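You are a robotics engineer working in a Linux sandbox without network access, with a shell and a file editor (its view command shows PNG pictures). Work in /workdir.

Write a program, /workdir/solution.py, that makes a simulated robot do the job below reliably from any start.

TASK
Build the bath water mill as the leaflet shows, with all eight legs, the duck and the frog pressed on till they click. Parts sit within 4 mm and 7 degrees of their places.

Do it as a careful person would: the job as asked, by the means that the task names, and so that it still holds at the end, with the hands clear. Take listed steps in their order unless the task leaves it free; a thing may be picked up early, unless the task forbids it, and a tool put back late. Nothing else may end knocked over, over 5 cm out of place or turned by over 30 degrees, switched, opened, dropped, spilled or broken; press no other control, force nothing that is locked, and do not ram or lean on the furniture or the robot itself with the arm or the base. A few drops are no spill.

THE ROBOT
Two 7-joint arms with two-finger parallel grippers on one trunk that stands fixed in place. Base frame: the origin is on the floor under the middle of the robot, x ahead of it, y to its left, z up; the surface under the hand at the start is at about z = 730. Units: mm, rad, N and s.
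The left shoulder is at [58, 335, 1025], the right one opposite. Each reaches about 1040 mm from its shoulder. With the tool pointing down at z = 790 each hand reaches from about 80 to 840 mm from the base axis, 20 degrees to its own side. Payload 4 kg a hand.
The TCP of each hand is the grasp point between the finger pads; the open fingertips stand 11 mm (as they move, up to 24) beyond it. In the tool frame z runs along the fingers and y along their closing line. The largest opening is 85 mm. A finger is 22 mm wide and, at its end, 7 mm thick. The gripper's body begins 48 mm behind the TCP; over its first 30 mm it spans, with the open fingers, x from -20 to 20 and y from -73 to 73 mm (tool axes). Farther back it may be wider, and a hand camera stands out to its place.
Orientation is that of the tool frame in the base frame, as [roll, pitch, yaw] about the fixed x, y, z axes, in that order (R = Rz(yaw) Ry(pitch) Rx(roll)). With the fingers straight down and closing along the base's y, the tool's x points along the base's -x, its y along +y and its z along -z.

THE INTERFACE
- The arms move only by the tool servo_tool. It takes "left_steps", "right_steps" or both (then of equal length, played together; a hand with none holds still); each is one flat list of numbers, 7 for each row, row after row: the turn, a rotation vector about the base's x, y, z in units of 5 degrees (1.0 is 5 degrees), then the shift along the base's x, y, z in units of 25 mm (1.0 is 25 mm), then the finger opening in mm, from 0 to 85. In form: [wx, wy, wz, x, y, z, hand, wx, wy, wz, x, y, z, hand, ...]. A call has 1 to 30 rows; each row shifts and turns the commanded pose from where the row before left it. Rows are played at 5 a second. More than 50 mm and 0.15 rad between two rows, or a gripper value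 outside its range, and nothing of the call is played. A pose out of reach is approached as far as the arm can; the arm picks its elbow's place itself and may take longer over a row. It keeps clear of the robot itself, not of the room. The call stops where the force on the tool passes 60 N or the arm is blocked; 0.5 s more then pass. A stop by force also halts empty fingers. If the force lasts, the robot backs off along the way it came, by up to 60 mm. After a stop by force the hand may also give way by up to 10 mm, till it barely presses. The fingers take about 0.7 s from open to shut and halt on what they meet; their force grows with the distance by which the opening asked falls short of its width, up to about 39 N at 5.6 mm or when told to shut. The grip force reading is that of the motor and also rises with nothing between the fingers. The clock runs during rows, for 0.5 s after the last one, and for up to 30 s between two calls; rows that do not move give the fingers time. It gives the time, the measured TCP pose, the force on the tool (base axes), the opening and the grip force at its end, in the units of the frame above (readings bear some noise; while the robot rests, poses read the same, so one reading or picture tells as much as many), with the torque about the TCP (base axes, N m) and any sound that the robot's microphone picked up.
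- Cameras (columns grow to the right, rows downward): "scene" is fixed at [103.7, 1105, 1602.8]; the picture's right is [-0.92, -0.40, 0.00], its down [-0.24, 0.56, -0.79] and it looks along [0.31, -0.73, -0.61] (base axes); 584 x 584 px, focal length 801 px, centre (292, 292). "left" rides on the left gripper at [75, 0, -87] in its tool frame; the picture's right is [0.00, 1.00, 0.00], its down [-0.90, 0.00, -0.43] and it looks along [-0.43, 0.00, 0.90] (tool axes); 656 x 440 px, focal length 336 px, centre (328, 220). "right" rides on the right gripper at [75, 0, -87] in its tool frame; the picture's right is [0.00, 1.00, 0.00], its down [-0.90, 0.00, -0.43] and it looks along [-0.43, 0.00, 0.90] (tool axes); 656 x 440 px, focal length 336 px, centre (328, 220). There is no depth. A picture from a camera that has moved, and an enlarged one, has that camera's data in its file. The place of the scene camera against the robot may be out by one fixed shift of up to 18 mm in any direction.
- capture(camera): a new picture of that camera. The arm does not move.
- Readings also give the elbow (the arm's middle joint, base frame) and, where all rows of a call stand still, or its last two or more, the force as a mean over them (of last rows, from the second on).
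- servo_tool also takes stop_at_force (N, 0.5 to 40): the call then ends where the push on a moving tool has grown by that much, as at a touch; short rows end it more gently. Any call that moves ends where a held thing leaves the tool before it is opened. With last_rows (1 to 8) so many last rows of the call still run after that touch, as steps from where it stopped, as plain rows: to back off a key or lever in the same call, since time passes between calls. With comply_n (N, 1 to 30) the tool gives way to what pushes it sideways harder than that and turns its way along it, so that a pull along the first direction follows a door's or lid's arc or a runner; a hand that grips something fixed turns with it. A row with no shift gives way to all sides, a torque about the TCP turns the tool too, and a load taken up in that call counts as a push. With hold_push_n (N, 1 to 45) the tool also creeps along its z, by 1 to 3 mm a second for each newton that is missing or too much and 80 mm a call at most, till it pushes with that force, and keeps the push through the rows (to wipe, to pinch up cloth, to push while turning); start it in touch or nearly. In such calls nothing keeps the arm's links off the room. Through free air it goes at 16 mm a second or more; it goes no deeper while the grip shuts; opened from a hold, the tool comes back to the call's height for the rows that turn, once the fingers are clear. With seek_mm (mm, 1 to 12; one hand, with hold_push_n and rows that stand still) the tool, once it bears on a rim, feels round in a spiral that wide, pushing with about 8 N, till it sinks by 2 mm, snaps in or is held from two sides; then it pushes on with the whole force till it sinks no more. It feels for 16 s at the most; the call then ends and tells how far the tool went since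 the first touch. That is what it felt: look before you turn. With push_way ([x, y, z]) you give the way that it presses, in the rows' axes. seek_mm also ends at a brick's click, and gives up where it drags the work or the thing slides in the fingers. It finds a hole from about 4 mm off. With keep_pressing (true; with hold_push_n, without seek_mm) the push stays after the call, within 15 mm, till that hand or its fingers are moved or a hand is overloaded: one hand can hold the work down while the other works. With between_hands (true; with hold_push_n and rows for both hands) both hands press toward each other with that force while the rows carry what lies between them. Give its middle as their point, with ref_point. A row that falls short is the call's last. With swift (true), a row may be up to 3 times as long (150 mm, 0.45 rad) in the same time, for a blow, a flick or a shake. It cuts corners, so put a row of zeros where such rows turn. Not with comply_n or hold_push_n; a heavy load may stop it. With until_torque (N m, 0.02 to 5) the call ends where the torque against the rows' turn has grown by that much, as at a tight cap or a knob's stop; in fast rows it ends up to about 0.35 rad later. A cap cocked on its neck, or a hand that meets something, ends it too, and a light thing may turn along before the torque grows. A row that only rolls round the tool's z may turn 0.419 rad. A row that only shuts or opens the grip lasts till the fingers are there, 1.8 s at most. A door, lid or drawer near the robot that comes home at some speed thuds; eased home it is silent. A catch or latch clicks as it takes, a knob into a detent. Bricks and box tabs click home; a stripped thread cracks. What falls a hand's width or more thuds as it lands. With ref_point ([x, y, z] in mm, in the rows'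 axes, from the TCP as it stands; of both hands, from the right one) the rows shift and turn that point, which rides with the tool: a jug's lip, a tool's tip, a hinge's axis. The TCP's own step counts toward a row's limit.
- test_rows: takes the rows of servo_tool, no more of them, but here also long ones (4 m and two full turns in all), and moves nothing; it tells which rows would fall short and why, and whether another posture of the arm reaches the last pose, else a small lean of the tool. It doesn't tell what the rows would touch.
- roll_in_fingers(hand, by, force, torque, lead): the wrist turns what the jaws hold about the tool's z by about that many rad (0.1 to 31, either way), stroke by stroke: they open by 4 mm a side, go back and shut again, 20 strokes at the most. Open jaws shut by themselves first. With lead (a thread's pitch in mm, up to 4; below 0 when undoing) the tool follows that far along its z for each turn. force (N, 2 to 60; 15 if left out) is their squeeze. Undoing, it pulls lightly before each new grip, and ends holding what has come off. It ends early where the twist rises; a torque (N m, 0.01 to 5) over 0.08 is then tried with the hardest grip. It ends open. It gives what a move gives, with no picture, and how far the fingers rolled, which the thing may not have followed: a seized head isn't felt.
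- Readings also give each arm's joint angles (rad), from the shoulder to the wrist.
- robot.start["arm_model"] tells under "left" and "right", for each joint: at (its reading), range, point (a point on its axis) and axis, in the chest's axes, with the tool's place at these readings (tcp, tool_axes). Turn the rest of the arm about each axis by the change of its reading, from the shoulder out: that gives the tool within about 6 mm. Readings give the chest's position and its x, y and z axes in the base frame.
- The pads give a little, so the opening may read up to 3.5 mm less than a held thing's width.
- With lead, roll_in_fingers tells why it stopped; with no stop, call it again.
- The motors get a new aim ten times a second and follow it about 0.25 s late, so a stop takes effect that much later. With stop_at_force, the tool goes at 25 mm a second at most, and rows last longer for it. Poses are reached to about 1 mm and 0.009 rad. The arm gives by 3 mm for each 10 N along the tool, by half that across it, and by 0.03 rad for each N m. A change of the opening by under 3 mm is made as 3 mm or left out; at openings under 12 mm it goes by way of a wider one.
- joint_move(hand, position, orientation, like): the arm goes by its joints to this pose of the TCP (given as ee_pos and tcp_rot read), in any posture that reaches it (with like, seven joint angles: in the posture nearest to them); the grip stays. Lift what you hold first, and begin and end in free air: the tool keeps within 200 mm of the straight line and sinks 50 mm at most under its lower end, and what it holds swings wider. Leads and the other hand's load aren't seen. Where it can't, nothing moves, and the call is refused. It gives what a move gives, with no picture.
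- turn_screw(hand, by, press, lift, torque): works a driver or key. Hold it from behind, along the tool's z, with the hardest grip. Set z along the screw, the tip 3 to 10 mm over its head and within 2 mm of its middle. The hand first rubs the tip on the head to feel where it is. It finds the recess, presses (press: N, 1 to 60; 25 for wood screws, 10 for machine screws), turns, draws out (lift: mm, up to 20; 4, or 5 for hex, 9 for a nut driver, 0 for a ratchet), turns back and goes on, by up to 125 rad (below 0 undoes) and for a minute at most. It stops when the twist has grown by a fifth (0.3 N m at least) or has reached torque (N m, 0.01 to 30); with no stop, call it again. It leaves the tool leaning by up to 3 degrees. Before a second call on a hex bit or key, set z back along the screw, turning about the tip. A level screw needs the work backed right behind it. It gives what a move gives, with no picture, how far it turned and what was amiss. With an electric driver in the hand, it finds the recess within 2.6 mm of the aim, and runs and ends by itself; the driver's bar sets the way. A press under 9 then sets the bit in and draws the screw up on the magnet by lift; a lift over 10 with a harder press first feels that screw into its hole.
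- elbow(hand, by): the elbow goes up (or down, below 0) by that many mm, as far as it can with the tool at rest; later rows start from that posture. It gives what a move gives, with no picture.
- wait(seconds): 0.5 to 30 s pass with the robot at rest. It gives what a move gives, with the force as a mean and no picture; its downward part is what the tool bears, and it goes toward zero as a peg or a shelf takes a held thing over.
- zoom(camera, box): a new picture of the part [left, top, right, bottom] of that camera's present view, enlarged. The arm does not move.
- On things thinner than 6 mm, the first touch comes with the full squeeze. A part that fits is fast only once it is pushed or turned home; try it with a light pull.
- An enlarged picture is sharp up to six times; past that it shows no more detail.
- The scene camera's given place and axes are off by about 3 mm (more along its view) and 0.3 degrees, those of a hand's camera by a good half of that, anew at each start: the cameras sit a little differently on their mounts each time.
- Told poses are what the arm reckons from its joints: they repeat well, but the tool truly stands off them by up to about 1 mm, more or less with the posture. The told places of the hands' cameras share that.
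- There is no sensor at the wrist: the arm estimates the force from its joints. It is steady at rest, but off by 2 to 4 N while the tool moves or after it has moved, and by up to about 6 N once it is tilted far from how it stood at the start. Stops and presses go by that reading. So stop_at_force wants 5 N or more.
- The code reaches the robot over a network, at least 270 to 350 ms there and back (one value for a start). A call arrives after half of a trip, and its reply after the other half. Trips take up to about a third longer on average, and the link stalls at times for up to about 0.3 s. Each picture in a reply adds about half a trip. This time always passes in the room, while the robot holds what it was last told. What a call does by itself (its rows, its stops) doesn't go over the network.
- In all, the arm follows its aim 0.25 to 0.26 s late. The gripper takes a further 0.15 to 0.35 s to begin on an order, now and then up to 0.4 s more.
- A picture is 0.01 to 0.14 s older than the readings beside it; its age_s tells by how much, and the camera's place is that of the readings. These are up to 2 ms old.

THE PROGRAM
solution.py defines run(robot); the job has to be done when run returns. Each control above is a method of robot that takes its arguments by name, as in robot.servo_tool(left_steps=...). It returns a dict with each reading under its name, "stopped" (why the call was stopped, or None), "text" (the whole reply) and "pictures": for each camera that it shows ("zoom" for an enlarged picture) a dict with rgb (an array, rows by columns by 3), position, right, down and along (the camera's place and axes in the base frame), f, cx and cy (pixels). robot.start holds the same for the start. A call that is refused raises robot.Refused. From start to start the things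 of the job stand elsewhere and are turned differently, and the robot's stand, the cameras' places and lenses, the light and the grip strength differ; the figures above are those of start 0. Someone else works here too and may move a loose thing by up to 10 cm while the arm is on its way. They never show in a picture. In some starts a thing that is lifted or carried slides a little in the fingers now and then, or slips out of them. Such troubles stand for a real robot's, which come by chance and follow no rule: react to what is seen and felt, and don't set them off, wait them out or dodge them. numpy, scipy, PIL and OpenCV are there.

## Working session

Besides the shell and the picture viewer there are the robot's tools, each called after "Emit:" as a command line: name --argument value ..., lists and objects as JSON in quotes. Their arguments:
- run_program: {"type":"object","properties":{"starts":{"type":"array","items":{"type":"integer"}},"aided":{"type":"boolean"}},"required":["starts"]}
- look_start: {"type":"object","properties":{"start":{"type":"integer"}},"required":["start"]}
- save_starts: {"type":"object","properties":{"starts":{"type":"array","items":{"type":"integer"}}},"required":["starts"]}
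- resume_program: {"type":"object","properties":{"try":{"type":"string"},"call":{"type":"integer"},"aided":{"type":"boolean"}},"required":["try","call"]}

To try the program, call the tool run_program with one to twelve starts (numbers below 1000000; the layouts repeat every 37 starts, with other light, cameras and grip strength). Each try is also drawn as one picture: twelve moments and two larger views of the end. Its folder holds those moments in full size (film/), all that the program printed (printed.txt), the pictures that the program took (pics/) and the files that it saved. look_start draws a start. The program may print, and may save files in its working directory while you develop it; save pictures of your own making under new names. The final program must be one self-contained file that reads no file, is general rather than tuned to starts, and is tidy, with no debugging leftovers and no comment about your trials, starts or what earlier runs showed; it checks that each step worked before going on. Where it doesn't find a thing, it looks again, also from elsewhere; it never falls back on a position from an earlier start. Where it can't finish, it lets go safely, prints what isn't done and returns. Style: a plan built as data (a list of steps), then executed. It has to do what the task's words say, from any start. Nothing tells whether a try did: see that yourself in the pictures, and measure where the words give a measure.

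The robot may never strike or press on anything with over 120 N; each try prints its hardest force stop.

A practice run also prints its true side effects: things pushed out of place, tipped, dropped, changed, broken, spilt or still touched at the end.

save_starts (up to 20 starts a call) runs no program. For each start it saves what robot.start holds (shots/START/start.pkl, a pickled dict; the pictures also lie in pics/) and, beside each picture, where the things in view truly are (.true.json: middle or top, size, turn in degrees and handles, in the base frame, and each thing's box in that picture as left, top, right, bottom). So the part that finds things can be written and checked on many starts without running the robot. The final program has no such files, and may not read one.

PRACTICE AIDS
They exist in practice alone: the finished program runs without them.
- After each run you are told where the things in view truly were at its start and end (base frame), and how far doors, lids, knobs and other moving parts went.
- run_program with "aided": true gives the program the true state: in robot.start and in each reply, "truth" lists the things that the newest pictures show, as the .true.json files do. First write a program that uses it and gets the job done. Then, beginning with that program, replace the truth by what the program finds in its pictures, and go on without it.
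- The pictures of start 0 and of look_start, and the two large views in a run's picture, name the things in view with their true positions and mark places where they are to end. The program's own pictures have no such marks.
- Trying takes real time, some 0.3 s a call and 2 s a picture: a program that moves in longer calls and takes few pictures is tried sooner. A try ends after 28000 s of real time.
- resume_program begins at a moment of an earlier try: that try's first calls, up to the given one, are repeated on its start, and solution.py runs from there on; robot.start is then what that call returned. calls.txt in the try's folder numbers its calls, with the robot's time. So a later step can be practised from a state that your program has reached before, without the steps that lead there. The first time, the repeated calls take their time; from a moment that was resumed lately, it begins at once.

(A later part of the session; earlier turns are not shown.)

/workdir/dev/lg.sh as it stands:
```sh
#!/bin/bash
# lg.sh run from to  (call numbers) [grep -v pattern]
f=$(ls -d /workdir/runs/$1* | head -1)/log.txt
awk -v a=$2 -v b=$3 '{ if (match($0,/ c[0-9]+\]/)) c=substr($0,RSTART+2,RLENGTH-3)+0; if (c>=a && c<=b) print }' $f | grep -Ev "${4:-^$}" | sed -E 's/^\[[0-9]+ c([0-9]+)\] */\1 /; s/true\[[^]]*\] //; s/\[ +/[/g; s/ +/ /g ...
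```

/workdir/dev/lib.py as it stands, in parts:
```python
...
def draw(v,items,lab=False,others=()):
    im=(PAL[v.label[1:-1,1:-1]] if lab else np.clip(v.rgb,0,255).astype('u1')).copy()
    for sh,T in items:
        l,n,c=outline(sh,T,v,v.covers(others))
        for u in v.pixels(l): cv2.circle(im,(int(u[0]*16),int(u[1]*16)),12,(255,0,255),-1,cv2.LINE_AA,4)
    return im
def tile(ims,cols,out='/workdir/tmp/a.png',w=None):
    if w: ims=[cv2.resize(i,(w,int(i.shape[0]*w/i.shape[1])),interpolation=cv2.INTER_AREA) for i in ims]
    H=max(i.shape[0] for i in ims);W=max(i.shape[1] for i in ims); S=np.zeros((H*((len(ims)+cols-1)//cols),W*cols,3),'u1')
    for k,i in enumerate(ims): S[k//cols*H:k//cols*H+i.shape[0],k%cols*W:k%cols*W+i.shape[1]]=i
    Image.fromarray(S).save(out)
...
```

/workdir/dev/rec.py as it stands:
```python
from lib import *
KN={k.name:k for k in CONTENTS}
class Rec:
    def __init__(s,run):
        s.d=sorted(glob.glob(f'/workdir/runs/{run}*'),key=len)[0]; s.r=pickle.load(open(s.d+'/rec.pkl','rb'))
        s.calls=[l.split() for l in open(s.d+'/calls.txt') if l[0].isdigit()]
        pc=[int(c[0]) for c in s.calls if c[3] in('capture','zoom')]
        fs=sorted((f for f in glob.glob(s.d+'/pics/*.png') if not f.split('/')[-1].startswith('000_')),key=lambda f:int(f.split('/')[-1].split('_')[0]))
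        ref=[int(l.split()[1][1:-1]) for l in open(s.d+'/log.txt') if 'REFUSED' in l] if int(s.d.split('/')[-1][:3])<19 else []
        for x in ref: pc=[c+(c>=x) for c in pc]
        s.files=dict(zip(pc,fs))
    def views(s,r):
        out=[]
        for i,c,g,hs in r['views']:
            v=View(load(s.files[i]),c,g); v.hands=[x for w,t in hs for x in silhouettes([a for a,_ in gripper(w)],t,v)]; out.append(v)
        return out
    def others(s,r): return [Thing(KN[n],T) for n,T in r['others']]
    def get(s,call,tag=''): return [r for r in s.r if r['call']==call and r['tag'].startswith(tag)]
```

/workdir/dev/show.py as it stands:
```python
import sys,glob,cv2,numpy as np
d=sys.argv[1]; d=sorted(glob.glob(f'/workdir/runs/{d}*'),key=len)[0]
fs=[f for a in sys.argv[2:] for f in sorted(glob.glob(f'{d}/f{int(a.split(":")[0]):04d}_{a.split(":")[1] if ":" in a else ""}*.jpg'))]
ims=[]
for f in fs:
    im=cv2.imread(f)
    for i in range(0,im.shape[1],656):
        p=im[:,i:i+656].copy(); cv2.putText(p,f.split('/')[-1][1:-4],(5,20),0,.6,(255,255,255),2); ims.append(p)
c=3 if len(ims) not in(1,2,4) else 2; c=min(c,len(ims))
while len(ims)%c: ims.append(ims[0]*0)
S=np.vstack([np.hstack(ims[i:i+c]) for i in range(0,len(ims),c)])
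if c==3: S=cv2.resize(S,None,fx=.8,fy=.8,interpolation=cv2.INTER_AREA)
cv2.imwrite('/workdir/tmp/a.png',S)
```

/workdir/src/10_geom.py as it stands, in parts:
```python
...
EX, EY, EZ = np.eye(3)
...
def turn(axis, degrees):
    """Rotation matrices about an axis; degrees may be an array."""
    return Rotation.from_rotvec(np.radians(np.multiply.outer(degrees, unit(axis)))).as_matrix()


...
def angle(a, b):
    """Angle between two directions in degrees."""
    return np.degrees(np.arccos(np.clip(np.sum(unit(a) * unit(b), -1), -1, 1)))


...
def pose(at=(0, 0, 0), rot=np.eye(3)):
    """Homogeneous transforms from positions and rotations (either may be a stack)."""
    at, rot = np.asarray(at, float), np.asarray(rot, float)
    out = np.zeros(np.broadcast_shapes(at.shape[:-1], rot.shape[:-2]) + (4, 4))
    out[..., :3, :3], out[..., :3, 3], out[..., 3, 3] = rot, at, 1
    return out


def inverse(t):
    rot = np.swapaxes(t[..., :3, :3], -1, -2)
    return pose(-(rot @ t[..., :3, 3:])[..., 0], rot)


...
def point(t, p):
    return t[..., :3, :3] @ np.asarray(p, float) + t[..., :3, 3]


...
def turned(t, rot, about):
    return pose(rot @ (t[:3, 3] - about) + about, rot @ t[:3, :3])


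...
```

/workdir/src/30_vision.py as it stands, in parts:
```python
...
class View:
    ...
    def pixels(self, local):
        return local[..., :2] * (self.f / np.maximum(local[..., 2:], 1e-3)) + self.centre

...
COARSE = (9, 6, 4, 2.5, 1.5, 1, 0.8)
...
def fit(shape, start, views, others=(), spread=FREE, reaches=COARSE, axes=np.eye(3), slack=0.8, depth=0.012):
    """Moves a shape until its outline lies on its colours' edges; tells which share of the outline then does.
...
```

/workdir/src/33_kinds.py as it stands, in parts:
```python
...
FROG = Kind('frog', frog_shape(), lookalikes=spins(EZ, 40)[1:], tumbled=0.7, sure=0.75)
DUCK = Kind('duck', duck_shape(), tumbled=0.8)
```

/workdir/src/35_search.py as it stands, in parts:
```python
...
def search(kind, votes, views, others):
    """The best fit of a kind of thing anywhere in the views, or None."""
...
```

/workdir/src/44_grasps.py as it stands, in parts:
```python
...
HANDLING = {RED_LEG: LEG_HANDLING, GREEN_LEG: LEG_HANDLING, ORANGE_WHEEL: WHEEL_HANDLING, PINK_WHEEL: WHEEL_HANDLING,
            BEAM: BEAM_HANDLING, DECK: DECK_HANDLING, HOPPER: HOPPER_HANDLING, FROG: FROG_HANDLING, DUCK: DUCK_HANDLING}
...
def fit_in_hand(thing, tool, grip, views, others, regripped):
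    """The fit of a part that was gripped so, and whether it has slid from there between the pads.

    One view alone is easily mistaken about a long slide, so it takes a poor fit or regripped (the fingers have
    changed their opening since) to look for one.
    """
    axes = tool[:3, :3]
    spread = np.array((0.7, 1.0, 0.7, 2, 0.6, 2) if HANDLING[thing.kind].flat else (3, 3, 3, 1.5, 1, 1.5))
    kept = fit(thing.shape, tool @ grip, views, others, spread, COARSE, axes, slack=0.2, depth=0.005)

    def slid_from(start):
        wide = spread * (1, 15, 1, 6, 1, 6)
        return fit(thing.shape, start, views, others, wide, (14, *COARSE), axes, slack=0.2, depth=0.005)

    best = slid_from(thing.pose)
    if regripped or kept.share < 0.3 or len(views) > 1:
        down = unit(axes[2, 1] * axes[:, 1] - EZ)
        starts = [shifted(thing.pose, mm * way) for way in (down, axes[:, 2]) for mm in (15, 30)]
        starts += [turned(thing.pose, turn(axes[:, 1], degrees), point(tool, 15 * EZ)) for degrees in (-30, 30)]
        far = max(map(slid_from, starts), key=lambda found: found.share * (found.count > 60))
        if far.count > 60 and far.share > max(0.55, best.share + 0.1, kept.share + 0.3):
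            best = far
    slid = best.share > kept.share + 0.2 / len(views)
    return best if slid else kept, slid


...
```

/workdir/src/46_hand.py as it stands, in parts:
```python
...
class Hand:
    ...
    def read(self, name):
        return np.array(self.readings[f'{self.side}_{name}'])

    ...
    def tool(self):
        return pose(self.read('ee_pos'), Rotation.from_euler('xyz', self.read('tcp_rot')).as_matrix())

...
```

View /workdir/tmp/a.png

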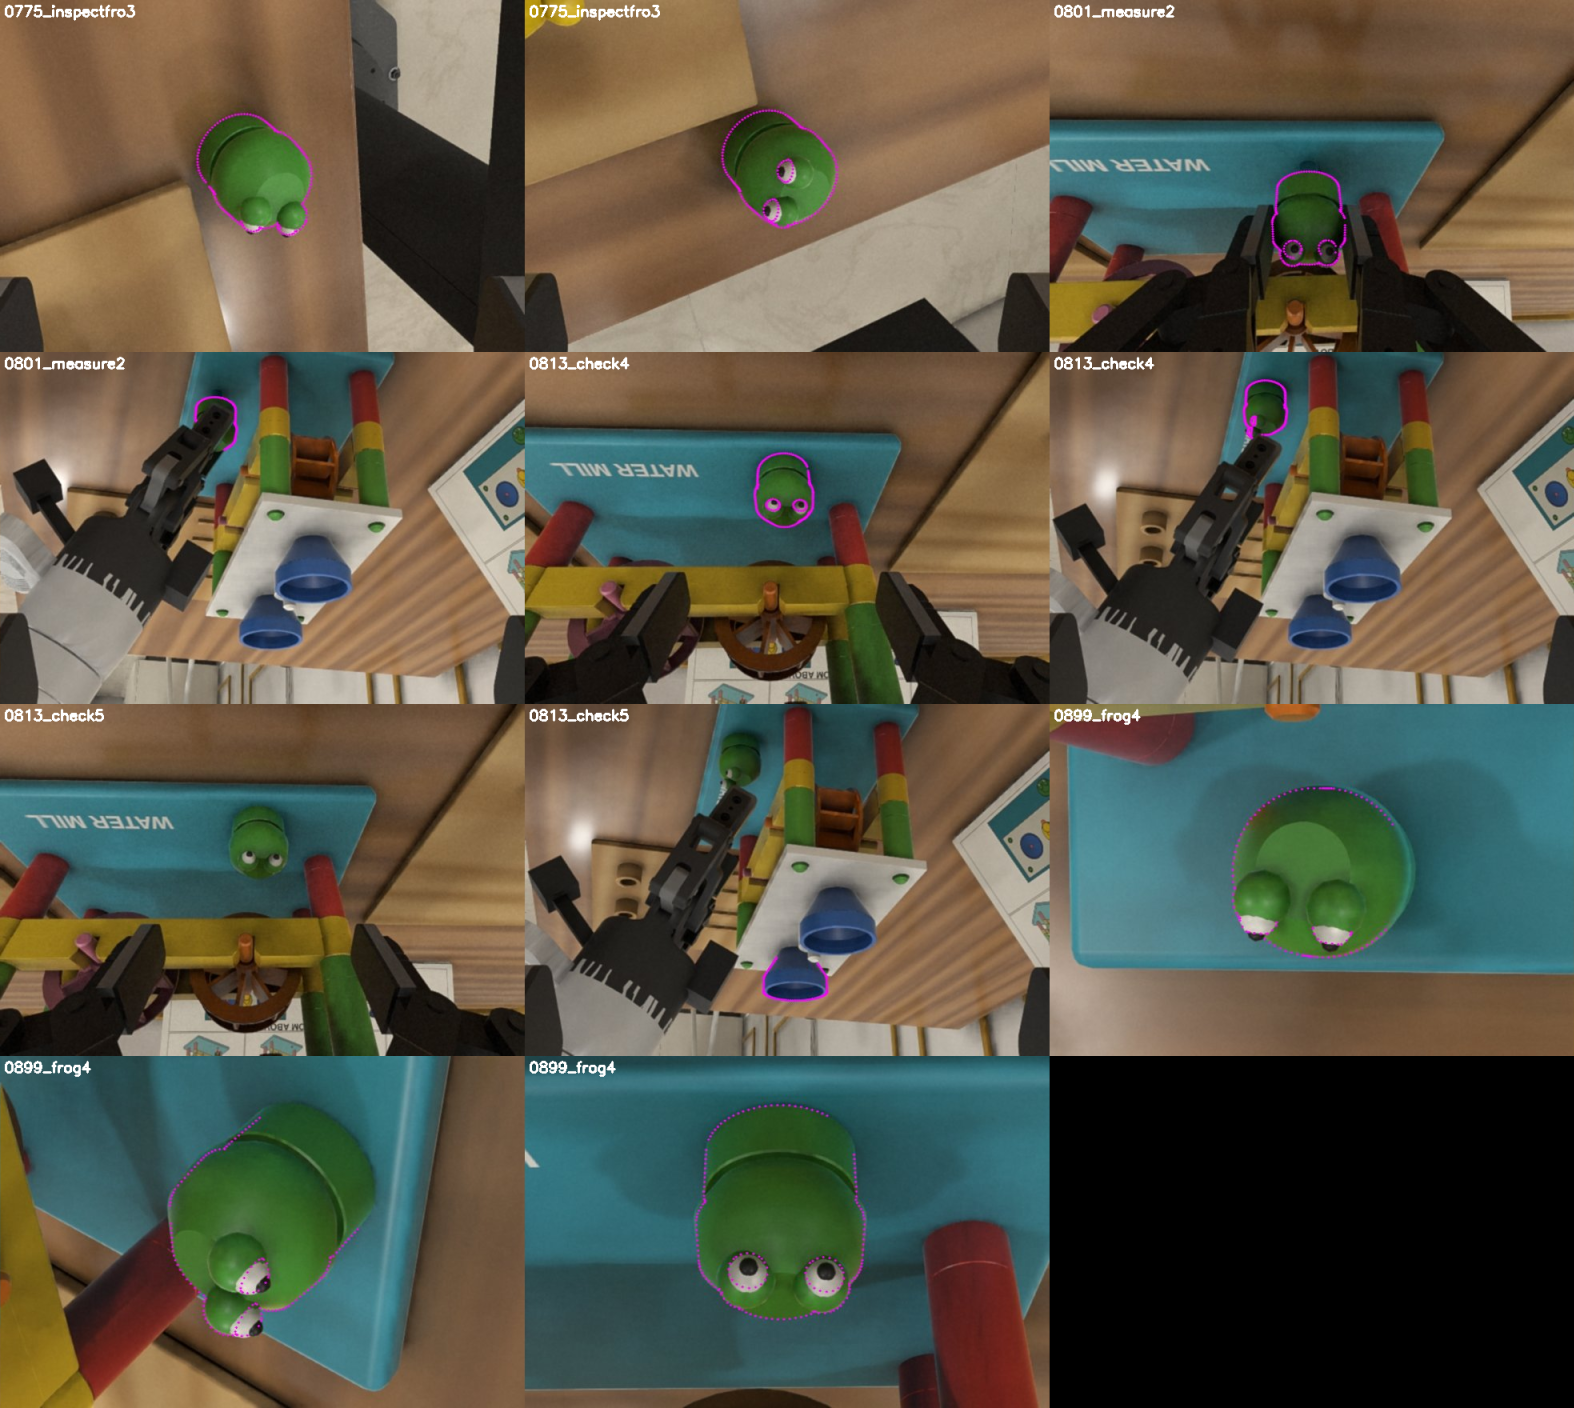

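```bash
cd /workdir/dev; python - <<'P'
from rec import *
R=Rec('026_start77')
hd=lambda T:np.degrees(np.arctan2(T[1,0],T[0,0]))
ims=[]
for r in R.r:
    if r['kind']=='frog' and r['tag']!='confirmfro':
        V=R.views(r); O=R.others(r); out=[]
        for d in(-10,0,10):
            s=turned(r['start'] if r['tag']=='measure' else r['pose'],turn(EZ,d),point(r['pose'],FROG.shape.middle))
            f=fit(FROG.shape,s,V,O,(2,2,30,3,3,3),COARSE[1:],slack=.5)
            out.append((round(hd(f.pose)%360,1),round(f.share,2)))
        print(r['call'],r['tag'],round(hd(r['start'])%360,1),round(hd(r['pose'])%360,1),out)
        if r['tag'] in('measure','confirm'):
            v=V[0]; c=v.pixels(point(inverse(v.camera),point(r['pose'],FROG.shape.middle))).astype(int)
            for im in (draw(v,[(FROG.shape,r['pose'])],others=O),draw(v,[],lab=True)):
                ims.append(cv2.resize(im[max(c[1]-80,0):c[1]+80,max(c[0]-80,0):c[0]+80],None,fx=2.4,fy=2.4))
tile(ims[:8],4)
P
```

```text
775 inspectfro 57.0 60.2 [(np.float64(60.3), np.float64(0.82)), (np.float64(60.3), np.float64(0.82)), (np.float64(60.3), np.float64(0.82))]
778 confirm 60.2 60.0 [(np.float64(59.8), np.float64(0.76)), (np.float64(60.0), np.float64(0.77)), (np.float64(59.8), np.float64(0.77))]
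787 measure 60.1 60.4 [(np.float64(59.9), np.float64(0.6)), (np.float64(60.1), np.float64(0.6)), (np.float64(60.2), np.float64(0.61))]
795 measure 180.9 182.8 [(np.float64(184.4), np.float64(0.65)), (np.float64(184.5), np.float64(0.65)), (np.float64(184.7), np.float64(0.66))]
798 measure 179.6 177.7 [(np.float64(169.8), np.float64(0.61)), (np.float64(170.4), np.float64(0.61)), (np.float64(172.4), np.float64(0.61))]
801 measure 183.0 181.6 [(np.float64(173.5), np.float64(0.62)), (np.float64(175.3), np.float64(0.62)), (np.float64(174.7), np.float64(0.62))]
813 check 181.3 178.7 [(np.float64(174.3), np.float64(0.73)), (np.float64(174.3), np.float64(0.73)), (np.float64(174.3), np.float64(0.73))]
899 frog 181.2 173.5 [(np.float64(173.5), np.float64(0.82)), (np.float64(173.5), np.float64(0.83)), (np.float64(173.6), np.float64(0.83))]
```

View /workdir/tmp/a.png

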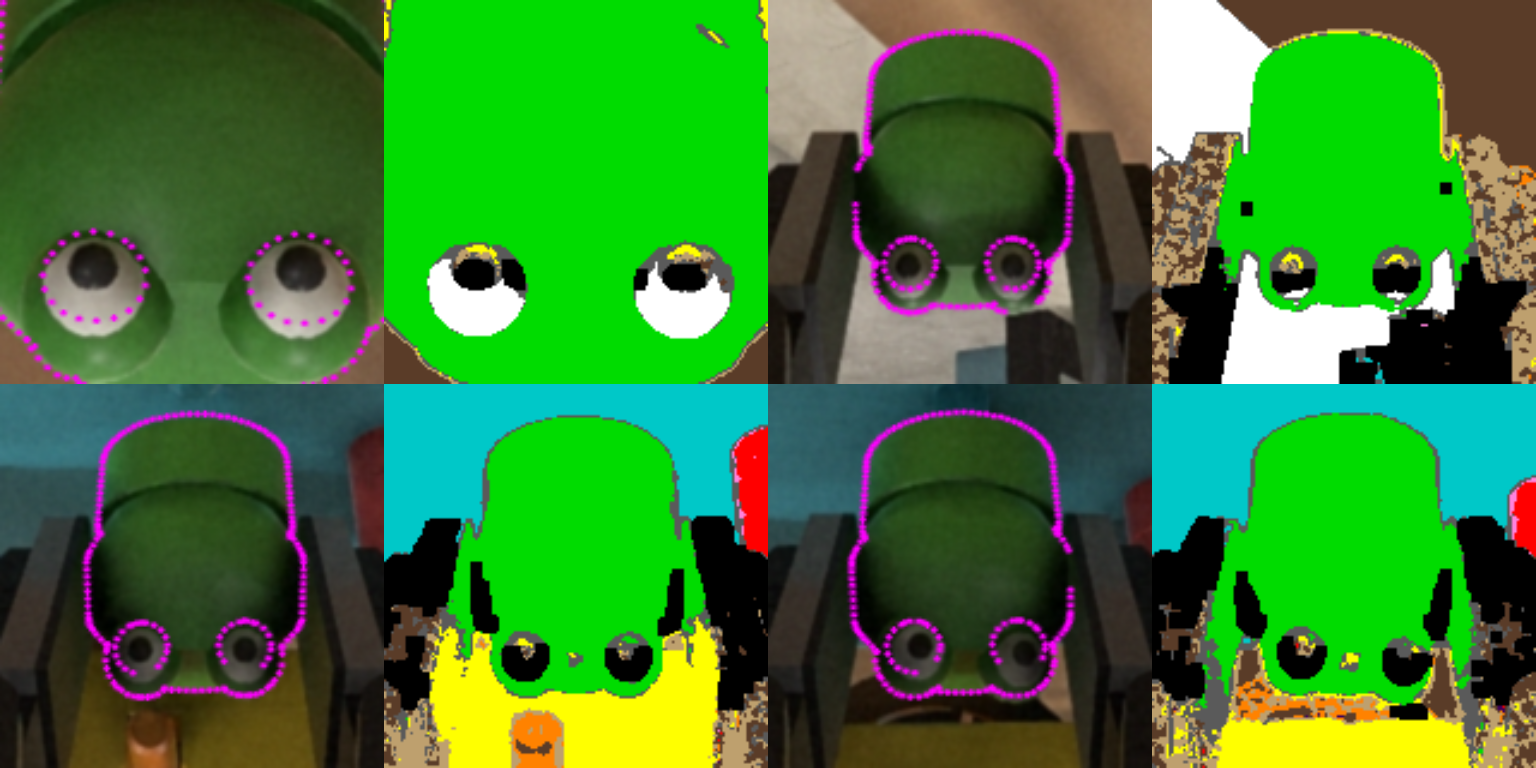

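```bash
cd /workdir/dev; cat > fr.py <<'P'
from rec import *
import re,multiprocessing as mp
hd=lambda T:np.degrees(np.arctan2(T[1,0],T[0,0]))
w=lambda a:(a+180)%360-180
SP=[(3,3,3),(6,3,6),(6,6,6),(12,6,12),(30,30,30)]
def one(run):
    R=Rec(run); out={}; L=open(R.d+'/log.txt').read()
    for name,K in(('frog',FROG),('duck',DUCK)):
        ms=[r for r in R.r if r['kind']==name and r['tag'].startswith('measure') and len(r['views'])==2]
        if not ms: continue
        r=ms[-1]
        if name=='frog':
            m=re.search(r'TRUTH frog \S+ yaw (\S+)',L)
            if not m: continue
            e=float(m[1])
        else:
            c=[x for x in R.r if x['kind']==name and x['tag']=='check'][-1]
            f=fit(K.shape,c['pose'],R.views(c),R.others(c),(1,1,30,2,2,2),depth=.005); e=w(hd(f.pose)-hd(c['start']))
        V=R.views(r); O=R.others(r); tool=r['views'][0][3][0][1]; row=[e]
        for v in V: v.doubt=.5**2*np.eye(3)
        for sp in SP:
            f=fit(K.shape,r['start'],V,O,(*sp,1.5,1,1.5),COARSE,tool[:3,:3],slack=.2,depth=.005)
            row+= [e-w(hd(f.pose)-hd(r['pose'])), angle(f.pose[:3,2],r['pose'][:3,2])]
        out[name]=row
    return out
runs=[d.split('/')[-1] for d in sorted(glob.glob('/workdir/runs/02[2346]_*'))]
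with mp.Pool(2) as P: res=P.map(one,runs)
for name in('frog','duck'):
    A=np.array([r[name] for r in res if name in r]); print(name,len(A)); print('rms',np.sqrt((A**2).mean(0))); print('max',np.abs(A).max(0)); print('mean',A.mean(0))
    for run,r in zip(runs,res):
        if name in r and np.abs(r[name]).max()>3.5: print(run,np.round(r[name],1))
P
OMP_NUM_THREADS=1 python fr.py
```

```text
frog 38
rms [1.59 1.42 0.18 1.7  0.57 1.55 0.73 2.04 1.06 3.07 1.56]
max [ 7.5   6.36  0.47  4.5   2.93  4.57  2.47  5.83  3.24 12.13  4.24]
mean [-0.06 -0.01  0.13 -0.19  0.32  0.15  0.51  0.24  0.68  0.54  1.05]
022_start37 [0.8 0.9 0.1 2.9 0.7 2.6 0.5 3.2 0.6 3.5 0.6]
023_start40 [ 0.2  0.4  0.2 -0.2  0.3 -0.5  0.2 -0.9  0.2 -4.7  2.9]
023_start57 [-0.5 -0.6  0.1 -0.8  0.  -0.5  0.2  5.8  2.9  6.2  3.5]
024_start61 [ 0.5  0.5  0.   1.4  0.3 -0.2  1.8 -1.9  2.4 -4.1  3. ]
024_start89 [1.9 1.8 0.1 2.4 0.2 2.8 0.5 3.4 0.6 3.7 0.7]
026_start74 [-0.1 -0.3  0.4  0.9  2.9 -0.5  1.2  0.3  3.2  3.3  4. ]
026_start75 [ 1.4  1.5  0.5  2.   0.3  1.8  0.1  2.   0.  12.1  4.2]
026_start77 [-7.5 -6.4  0.2 -4.5  0.5 -4.6  0.3 -3.4  0.4  0.6  1.9]
026_start88 [-0.8 -1.   0.3 -2.4  0.6 -2.1  2.5 -4.6  2.7 -4.5  3.3]
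026_start91 [-2.1 -2.1  0.  -3.7  0.4 -2.2  0.9 -2.7  0.6 -3.5  0.5]
duck 38
rms [0.8  0.73 0.36 0.9  0.39 0.9  0.39 1.01 0.44 1.03 0.43]
max [3.21 2.7  1.07 3.69 1.01 3.78 1.06 3.87 1.05 4.03 1.05]
mean [-0.01  0.01  0.25  0.06  0.3   0.05  0.3   0.06  0.34  0.11  0.34]
024_start86 [3.2 2.7 0.1 3.7 0.7 3.8 0.8 3.9 0.8 4.  0.9]
```

```bash
cd /workdir; python - <<'P'
def rep(f,a,b):
    s=open(f).read(); assert s.count(a)==1,(f,a,s.count(a)); open(f,'w').write(s.replace(a,b))
rep('src/44_grasps.py','''    spread = np.array((0.7, 1.0, 0.7, 2, 0.6, 2) if HANDLING[thing.kind].flat else (3, 3, 3, 1.5, 1, 1.5))
''','''    if HANDLING[thing.kind].flat:
        spread, wide = (0.7, 1, 0.7, 2, 0.6, 2), (0.7, 15, 0.7, 12, 0.6, 12)
    else:
        spread, wide = (6, 6, 6, 1.5, 1, 1.5), (12, 45, 12, 9, 1, 9)
''')
rep('src/44_grasps.py','''        wide = spread * (1, 15, 1, 6, 1, 6)
''','')
P
for s in 75 79 81 83 85; do echo == $s; grep -B3 -A4 "^Step" runs/026_start$s/log.txt | grep -E "Step|refine|MOVE|UNW|via|SLID" | sed -E 's/^\[[0-9]+ c([0-9]+)\] */\1 /; s/true\[[^]]*\] //; s/\[ +/[/g; s/ +/ /g; s/\. / /g; s/\.\]/]/g' | cut -c1-150; done
```

```text
== 75
326 inspect-refine orange wheel 0.03/294 mv=[-6.1 1.2 -8.5] turn=7 z=[-0.03, -0.01, 1.0] 
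Step 4: the orange wheel is not where it was.
370 inspect-refine hopper 0.70/221 mv=[-0.6 -1 0.4] turn=3 z=[-0.01, 0.0, 1.0] d=[1.3 -1.5 0.5] tilt=0 yaw=-5.0
370 inspect-refine orange wheel 0.81/310 mv=[-0.5 -0.6 0.4] turn=2 z=[0.08, 0.96, 0.26] d=[1.1 -1.1 0.3] tilt=5 yaw=-94.0
370 MOVE orange wheel: right orange wheel at [520.1 -233.1 774.3] z0.3 cost 0.0 w36 gap 10.0 tilt 0 lean 75 rest None
== 79
745 inspect-refine hopper 0.06/274 mv=[13 2.7 14.1] turn=40 z=[0.83, 0.48, -0.28] 
Step 7: the hopper is not where it was.
795 inspect-refine hopper 0.74/259 mv=[-0.1 1.4 2.9] turn=2 z=[-0.7, -0.54, 0.46] d=[1.8 0.2 0.7] tilt=62 yaw=-4.0
795 MOVE hopper: right hopper at [531.8 210.2 755.7] z0.5 cost 0.7 w54 gap 10.0 tilt 32 lean 30 rest None
== 81
760 UNWIND left [0.36, 0.92, -0.63, 0.98, -0.27, 1.09, 0.27] [483.8 -222.2 1006.1]
760 via 0
761 UNWIND left [0.36, 0.9, -0.63, 0.99, -0.27, 1.09, 0.26] [477.8 -224.4 1012.2]
Step 7: no free way for the left hand.
772 inspect-refine hopper 0.59/262 mv=[0.6 0 -0.4] turn=3 z=[-0.0, -0.01, -1.0] 
772 MOVE hopper: right hopper at [453.9 -276.3 805.2] z-1.0 cost 6.1 w54 gap 10.0 tilt 65 lean 115 rest ([632.0, -131.0, 739.0], 0.4)
803 inspect-refine hopper 0.02/279 mv=[-5 7.9 7.8] turn=13 z=[-0.27, 0.87, 0.41] 
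Step 7: the hopper is not where it was.
852 inspect-refine hopper 0.84/231 mv=[-1.4 -1.7 1.3] turn=3 z=[0.24, -0.85, 0.47] d=[-0.4 0.9 0.1] tilt=62 yaw=64.0
852 MOVE hopper: right hopper at [592.6 -48.1 747.1] z0.5 cost 0.7 w54 gap 10.0 tilt 32 lean 30 rest None
== 83
405 inspect-refine pink wheel 0.08/296 mv=[-6.6 -0.4 1 ] turn=8 z=[-0.23, 0.08, 0.97] d=[12.8 -1.9 1 ] tilt=32 yaw=173.0
Step 4: the pink wheel is not where it was.
448 inspect-refine pink wheel 0.74/288 mv=[1.3 0.2 -0.4] turn=2 z=[-0.15, 0.02, 0.99] d=[0.9 1 -0.7] tilt=32 yaw=173.0
448 MOVE pink wheel: right pink wheel at [501.9 -290 773.3] z1.0 cost 0.0 w36 gap 10.0 tilt 0 lean 9 rest None
834 inspect-refine frog 0.05/359 mv=[-1.6 14 -5.1] turn=17 z=[0.12, -0.96, 0.26] 
Step 8: the frog is not where it was.
877 inspect-refine frog 0.89/230 mv=[1.2 0.5 -1.4] turn=2 z=[-0.01, -0.01, 1.0] 
877 MOVE frog: right frog at [600.1 -206.8 757.6] z1.0 cost 0.7 w34 gap 10.0 tilt 30 lean 30 rest None
957 inspect-refine duck 0.07/321 mv=[5.4 -10.9 -2.6] turn=47 z=[0.2, 0.67, 0.71] 
Step 8: the duck is not where it was.
1001 inspect-refine duck 0.96/332 mv=[1.5 -0.1 0.2] turn=1 z=[-0.16, -0.91, -0.39] 
1001 MOVE duck: right duck at [598.9 -285.6 752.2] z-0.4 cost 8.4 w44 gap 10.0 tilt 53 lean 60 rest ([480.0, -280.0, 738.0], 1.0)
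Step 8: the duck is not held fit for its seat.
== 85
773 inspect-refine duck 0.04/294 mv=[1.1 16.3 -5.9] turn=19 z=[-0.01, -0.04, 1.0] 
Step 8: the duck is not where it was.
817 inspect-refine duck 0.95/344 mv=[0.4 -0.4 0.4] turn=2 z=[-0.79, 0.54, -0.28] 
817 MOVE duck: right duck at [682.9 -209.5 752.9] z-0.3 cost 13.6 w44 gap 10.0 tilt 18 lean 90 rest ([622.0, -322.0, 755.0], 0.0)
```

```bash
cd /workdir; for d in runs/026_*; do echo -n "${d#*start}: "; grep -E "DONE (duck|frog)" $d/log.txt | sed -E 's/.*DONE (\w+) local .* err (\[.*\]) todo.*/\1 \2/' | tr '\n' ' '; echo "snaps $(grep -c 'snap' $d/log.txt) slid $(grep -c SLID $d/log.txt) seek $(grep -c "press 10 {'seek" $d/log.txt) doubt $(grep -c DOUBT $d/log.txt) thud $(grep -ci thud $d/log.txt)"; done; W=170 dev/lg.sh 026_start83 1001 1125 'watch|confirm|check' | head -30; W=200 dev/lg.sh 026_start81 735 772 'watch|confirm|check' | head -30
```

```text
74: frog [1.4 1. ] duck [2.  0.9] snaps 10 slid 2 seek 2 doubt 0 thud 0
75: frog [1.4 4.4] duck [2.3 0.9] snaps 10 slid 0 seek 3 doubt 0 thud 0
77: frog [0.4 3. ] duck [1.1 0.2] snaps 10 slid 0 seek 2 doubt 0 thud 0
79: frog [1.2 3.9] duck [2.4 1.7] snaps 10 slid 1 seek 2 doubt 0 thud 0
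81: frog [0.9 2. ] duck [1.7 0.8] snaps 10 slid 3 seek 5 doubt 0 thud 0
83: frog [0.4 1.7] duck [1.9 1.2] snaps 10 slid 0 seek 2 doubt 0 thud 0
85: frog [0.9 3.3] duck [1.5 0.7] snaps 10 slid 0 seek 1 doubt 0 thud 0
87: frog [0.9 3.5] duck [1.7 1.3] snaps 10 slid 0 seek 3 doubt 0 thud 0
88: frog [1.1 3. ] duck [1.6 0.3] snaps 10 slid 10 seek 3 doubt 0 thud 0
90: frog [1.1 3.4] duck [1.8 1.2] snaps 10 slid 0 seek 2 doubt 0 thud 0
91: frog [1.  1.8] duck [1.9 0.5] snaps 10 slid 0 seek 1 doubt 0 thud 0
92: frog [0.7 2. ] duck [1.1 0.4] snaps 10 slid 1 seek 2 doubt 0 thud 0
1001 inspect-refine duck 0.96/332 mv=[1.5 -0.1 0.2] turn=1 z=[-0.16, -0.91, -0.39] 
1001 MOVE duck: right duck at [598.9 -285.6 752.2] z-0.4 cost 8.4 w44 gap 10.0 tilt 53 lean 60 rest ([480.0, -280.0, 738.0], 1.0)
1011 shut 42.4 F [0.9 0.2 1.1]
1014 measure 0.67/111 mv=[0.2 -0.4 0.3] rot=[-0.6 -0.2 -0.7] 
1015 REFUSED right joint_move it found no way there; nothing moved [-0.66, 1.12, -0.54, 1.36, -0.44, 1.09, -1.14] [-0.87, 1.11, -0.59, 1.75, -0.49, 0.94, 2.42] [598.8 -29
1018 measure 0.85/126 mv=[0.6 1.3 1.4] rot=[0.4 0.3 0.4] 
1020 let go at [479.1 -297.1 767.7] F [-0.3 -0.1 5.1] part [362.9 -8.4 8.1]
1032 inspect-refine duck 0.98/262 mv=[-0.5 -0.3 -0.2] turn=0 z=[0.0, -0.0, 1.0] 
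1032 MOVE duck: right duck at [479.5 -280.1 763.7] z1.0 cost 1.5 w32 gap 10.0 tilt 15 lean 15 rest None
1045 shut 32.4 F [0.4 1.5 0.1]
1048 measure 0.84/135 mv=[-0.4 2 0.1] rot=[0.1 0.2 0.1] 
Step 8: the duck is not held fit for its seat.
1050 measure 0.82/120 mv=[-0.2 1.5 0.2] rot=[-0 0.1 0.1] 
1054 measure 0.78/109 mv=[-0.1 1.3 0.4] rot=[0.5 0.3 0.8] 
1056 ! right servo_tool touch row 13 [346.1 40 770.9] [-0.8 1.3 0.5]
1056 let go at [346.1 40 770.9] F [-0.8 1.3 0.5] part [57.2 -175.4 0.6]
1073 inspect-refine duck 0.94/286 mv=[-0 -1.6 -0.8] turn=1 z=[0.0, -0.0, 1.0] 
1073 MOVE duck: left duck at [340.8 39.6 755.1] z1.0 cost 1.4 w32 gap 10.0 tilt 0 lean 0 rest None
1086 shut 32.4 F [1.6 0.2 0.3]
1089 measure 0.70/141 mv=[0.4 -0.3 -1 ] rot=[0.3 0.1 0.5] 
1094 measure 0.71/261 mv=[0.7 -0.1 0.1] rot=[0.1 0.4 -0.5] 
1097 measure 0.73/231 mv=[1 0.3 0.2] rot=[-0.1 0.8 -0.2] 
1098 ! left servo_tool touch row 8 [541 79.1 944.3] [0.9 -0.7 1.5]
1099 ! left servo_tool None heard: snap [540.9 79.3 935.9] [-1.3 0.8 9.8]
1099 press 10 {} clicked=True at [540.9 79.3 935.9] F [-1.3 0.8 9.8]
1100 let go at [540.5 79.3 935.9] F [-0.8 0.1 4.3] part [0.3 20 165.5]
1108 DONE duck local [-0.1 20 165.6] err [1.9 1.2] todo 0 cpu 139 real 1249
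1117 TRUTH frog 0.83 yaw -0.1 base -0.1
The mill is built.
1121 END real 1261
736 measure 0.87/171 mv=[-0.5 -0.5 -0.6] rot=[-0.1 0 -0 ] d=[0.7 1.9 -2.5] tilt=1 yaw=86.0
739 measure 0.88/168 mv=[-0.3 -0.9 -0.3] rot=[-0.1 -0.1 -0 ] d=[0 0.9 -2 ] tilt=1 yaw=86.0
740 let go at [429.1 -26 913.1] F [-4.2 0.5 2.1] part [58.5 19.6 130.5]
748 DONE hopper local [56.6 20.3 129.5] err [2.2 0.7] todo 3 cpu 115 real 1034
754 inspect-refine hopper 0.62/259 mv=[-0.5 0.2 0.1] turn=3 z=[0.01, 0.01, -1.0] 
754 MOVE hopper: left hopper at [453.3 -276.3 805.6] z-1.0 cost 6.1 w54 gap 10.0 tilt 66 lean 115 rest ([548.0, 249.0, 747.0], 0.4)
754 via 0
756 UNWIND left [0.34, 1.0, -0.6, 1.05, -0.3, 0.98, 0.39] [495.2 -217.6 933.3]
756 via 0
758 UNWIND left [0.34, 0.96, -0.63, 1.02, -0.27, 1.03, 0.32] [489.9 -219 969.5]
758 via 0
760 UNWIND left [0.36, 0.92, -0.63, 0.98, -0.27, 1.09, 0.27] [483.8 -222.2 1006.1]
760 via 0
761 UNWIND left [0.36, 0.9, -0.63, 0.99, -0.27, 1.09, 0.26] [477.8 -224.4 1012.2]
Step 7: no free way for the left hand.
772 inspect-refine hopper 0.59/262 mv=[0.6 0 -0.4] turn=3 z=[-0.0, -0.01, -1.0] 
772 MOVE hopper: right hopper at [453.9 -276.3 805.2] z-1.0 cost 6.1 w54 gap 10.0 tilt 65 lean 115 rest ([632.0, -131.0, 739.0], 0.4)
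```

```bash
cd /workdir; grep -E "STOCK|hopper" runs/026_start81/log.txt | grep -v check | cut -c1-420 | sed -E 's/\[ +/[/g; s/ +/ /g' | head -20;  W=200 dev/lg.sh 026_start81 772 806 | head -20; python dev/show.py 026_start81 754 772 803
```

```text
[43 c28] STOCK lea:[940, 49, 861] bas:[445, -85, 745] leg:[537, 221, 737] whe:[572, -367, 743] dec:[683, -368, 765] ora:[577, -284, 774] pin:[576, -391, 774] bea:[606, 246, 753] bea:[562, 221, 754] hop:[381, -369, 747] hop:[454, -277, 805] duc:[460, -461, 763] red:[516, 324, 746] red:[521, 390, 737] red:[472, 105, 747] red:[472, 162, 748] gre:[386, 341, 739] gre:[447, 371, 737] gre:[527, 232, 746] gre:[519, 190, 747]
[1225 c665] inspect-refine hopper 0.82/252 mv=[-0.5 -0.3 0.3] turn=1 z=[-0.9, -0.03, 0.43] true[l hopper] d=[0.7 0.5 0.5] tilt=64 yaw=68.0
[1225 c665] MOVE hopper: right hopper at [380.7 -369.5 747.5] z0.4 cost 4.0 w54 gap 10.0 tilt 10 lean 75 rest ([518.0, 109.0, 747.0], 0.4)
[1232 c668] confirm 0.86/117 mv=[-0.2 0.1 -0. ] rot=[0.2 0.4 0. ] true[l hopper] d=[0.4 0.6 0.4] tilt=64 yaw=68.0
[1246 c677] measure 0.49/89 mv=[1.1 0.4 -0.2] rot=[-0.1 0.1 -0.1] true[l hopper] d=[0.4 1.3 -0.5] tilt=63 yaw=65.0
[1260 c682] measure 0.69/98 mv=[-0.9 0.5 -0.5] rot=[0.4 -0.2 -0. ] true[l hopper] d=[0.4 0.4 -0.7] tilt=66 yaw=-55.0
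[1298 c702] inspect-refine hopper 0.81/243 mv=[-2.9 0.1 -0.7] turn=6 z=[0.4, 0.8, 0.44] true[l hopper] d=[-0.3 -0.6 -0.6] tilt=63 yaw=-64.0
[1298 c702] MOVE hopper: left hopper at [526.7 130.4 755.4] z0.4 cost 0.7 w54 gap 10.0 tilt 34 lean 30 rest None
[1306 c706] confirm 0.95/99 mv=[0.9 -1.2 -0.1] rot=[0. 0.5 -0.3] true[l hopper] d=[0.6 -1.8 -0.7] tilt=63 yaw=-64.0
[1320 c715] measure 0.92/81 mv=[0.1 -2.4 -1.3] rot=[0.4 0.1 -0.5] true[l hopper] d=[-0.4 -2.8 -2. ] tilt=63 yaw=-62.0
[1334 c719] measure 0.92/168 mv=[-0.7 0.5 0.5] rot=[-0.2 -0.3 0. ] true[l hopper] d=[-0.6 0.8 -1.7] tilt=1 yaw=84.0
[1337 c722] measure 0.89/155 mv=[0.7 0.7 -0.1] rot=[-0.4 -0.1 0. ] true[l hopper] d=[0.4 1.8 -1.7] tilt=1 yaw=84.0
[1364 c730] measure 0.80/156 mv=[-0.1 0.9 -1.2] rot=[-0.9 0.9 -0. ] true[l hopper] d=[0.8 3.1 -3. ] tilt=5 yaw=86.0
[1367 c733] measureSLID 0.87/172 mv=[-0.5 0.1 0.3] rot=[-3.6 3. 0. ] true[l hopper] d=[0.8 1.4 -2.1] tilt=5 yaw=86.0
[1370 c736] measure 0.87/171 mv=[-0.5 -0.5 -0.6] rot=[-0.1 0. -0. ] true[l hopper] d=[0.7 1.9 -2.5] tilt=1 yaw=86.0
[1372 c739] measure 0.88/168 mv=[-0.3 -0.9 -0.3] rot=[-0.1 -0.1 -0. ] true[l hopper] d=[0. 0.9 -2. ] tilt=1 yaw=86.0
[1386 c748] DONE hopper local [56.6 20.3 129.5] err [2.2 0.7] todo 3 cpu 115 real 1034
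[1397 c754] inspect-refine hopper 0.62/259 mv=[-0.5 0.2 0.1] turn=3 z=[0.01, 0.01, -1.0] 
[1397 c754] MOVE hopper: left hopper at [453.3 -276.3 805.6] z-1.0 cost 6.1 w54 gap 10.0 tilt 66 lean 115 rest ([548.0, 249.0, 747.0], 0.4)
[1431 c772] inspect-refine hopper 0.59/262 mv=[0.6 0. -0.4] turn=3 z=[-0.0, -0.01, -1.0] 
772 inspect-refine hopper 0.59/262 mv=[0.6 0 -0.4] turn=3 z=[-0.0, -0.01, -1.0] 
772 MOVE hopper: right hopper at [453.9 -276.3 805.2] z-1.0 cost 6.1 w54 gap 10.0 tilt 65 lean 115 rest ([632.0, -131.0, 739.0], 0.4)
777 confirm 0.73/118 mv=[0.1 -0.5 -0.1] rot=[2.3 -0.2 -0.1] 
783 shut 53.1 F [-0.7 -2 -0.8]
786 measure 0.33/133 mv=[0.2 1.6 -1.5] rot=[0.5 -0 0 ] 
789 measure 0.30/115 mv=[0.3 0.3 1 ] rot=[-0.3 -0 -0.3] 
791 let go at [614.1 -101.8 763.2] F [-1.2 -2.3 2.7] part [-35.5 -189.6 10.1]
803 inspect-refine hopper 0.02/279 mv=[-5 7.9 7.8] turn=13 z=[-0.27, 0.87, 0.41] 
Step 7: the hopper is not where it was.
```

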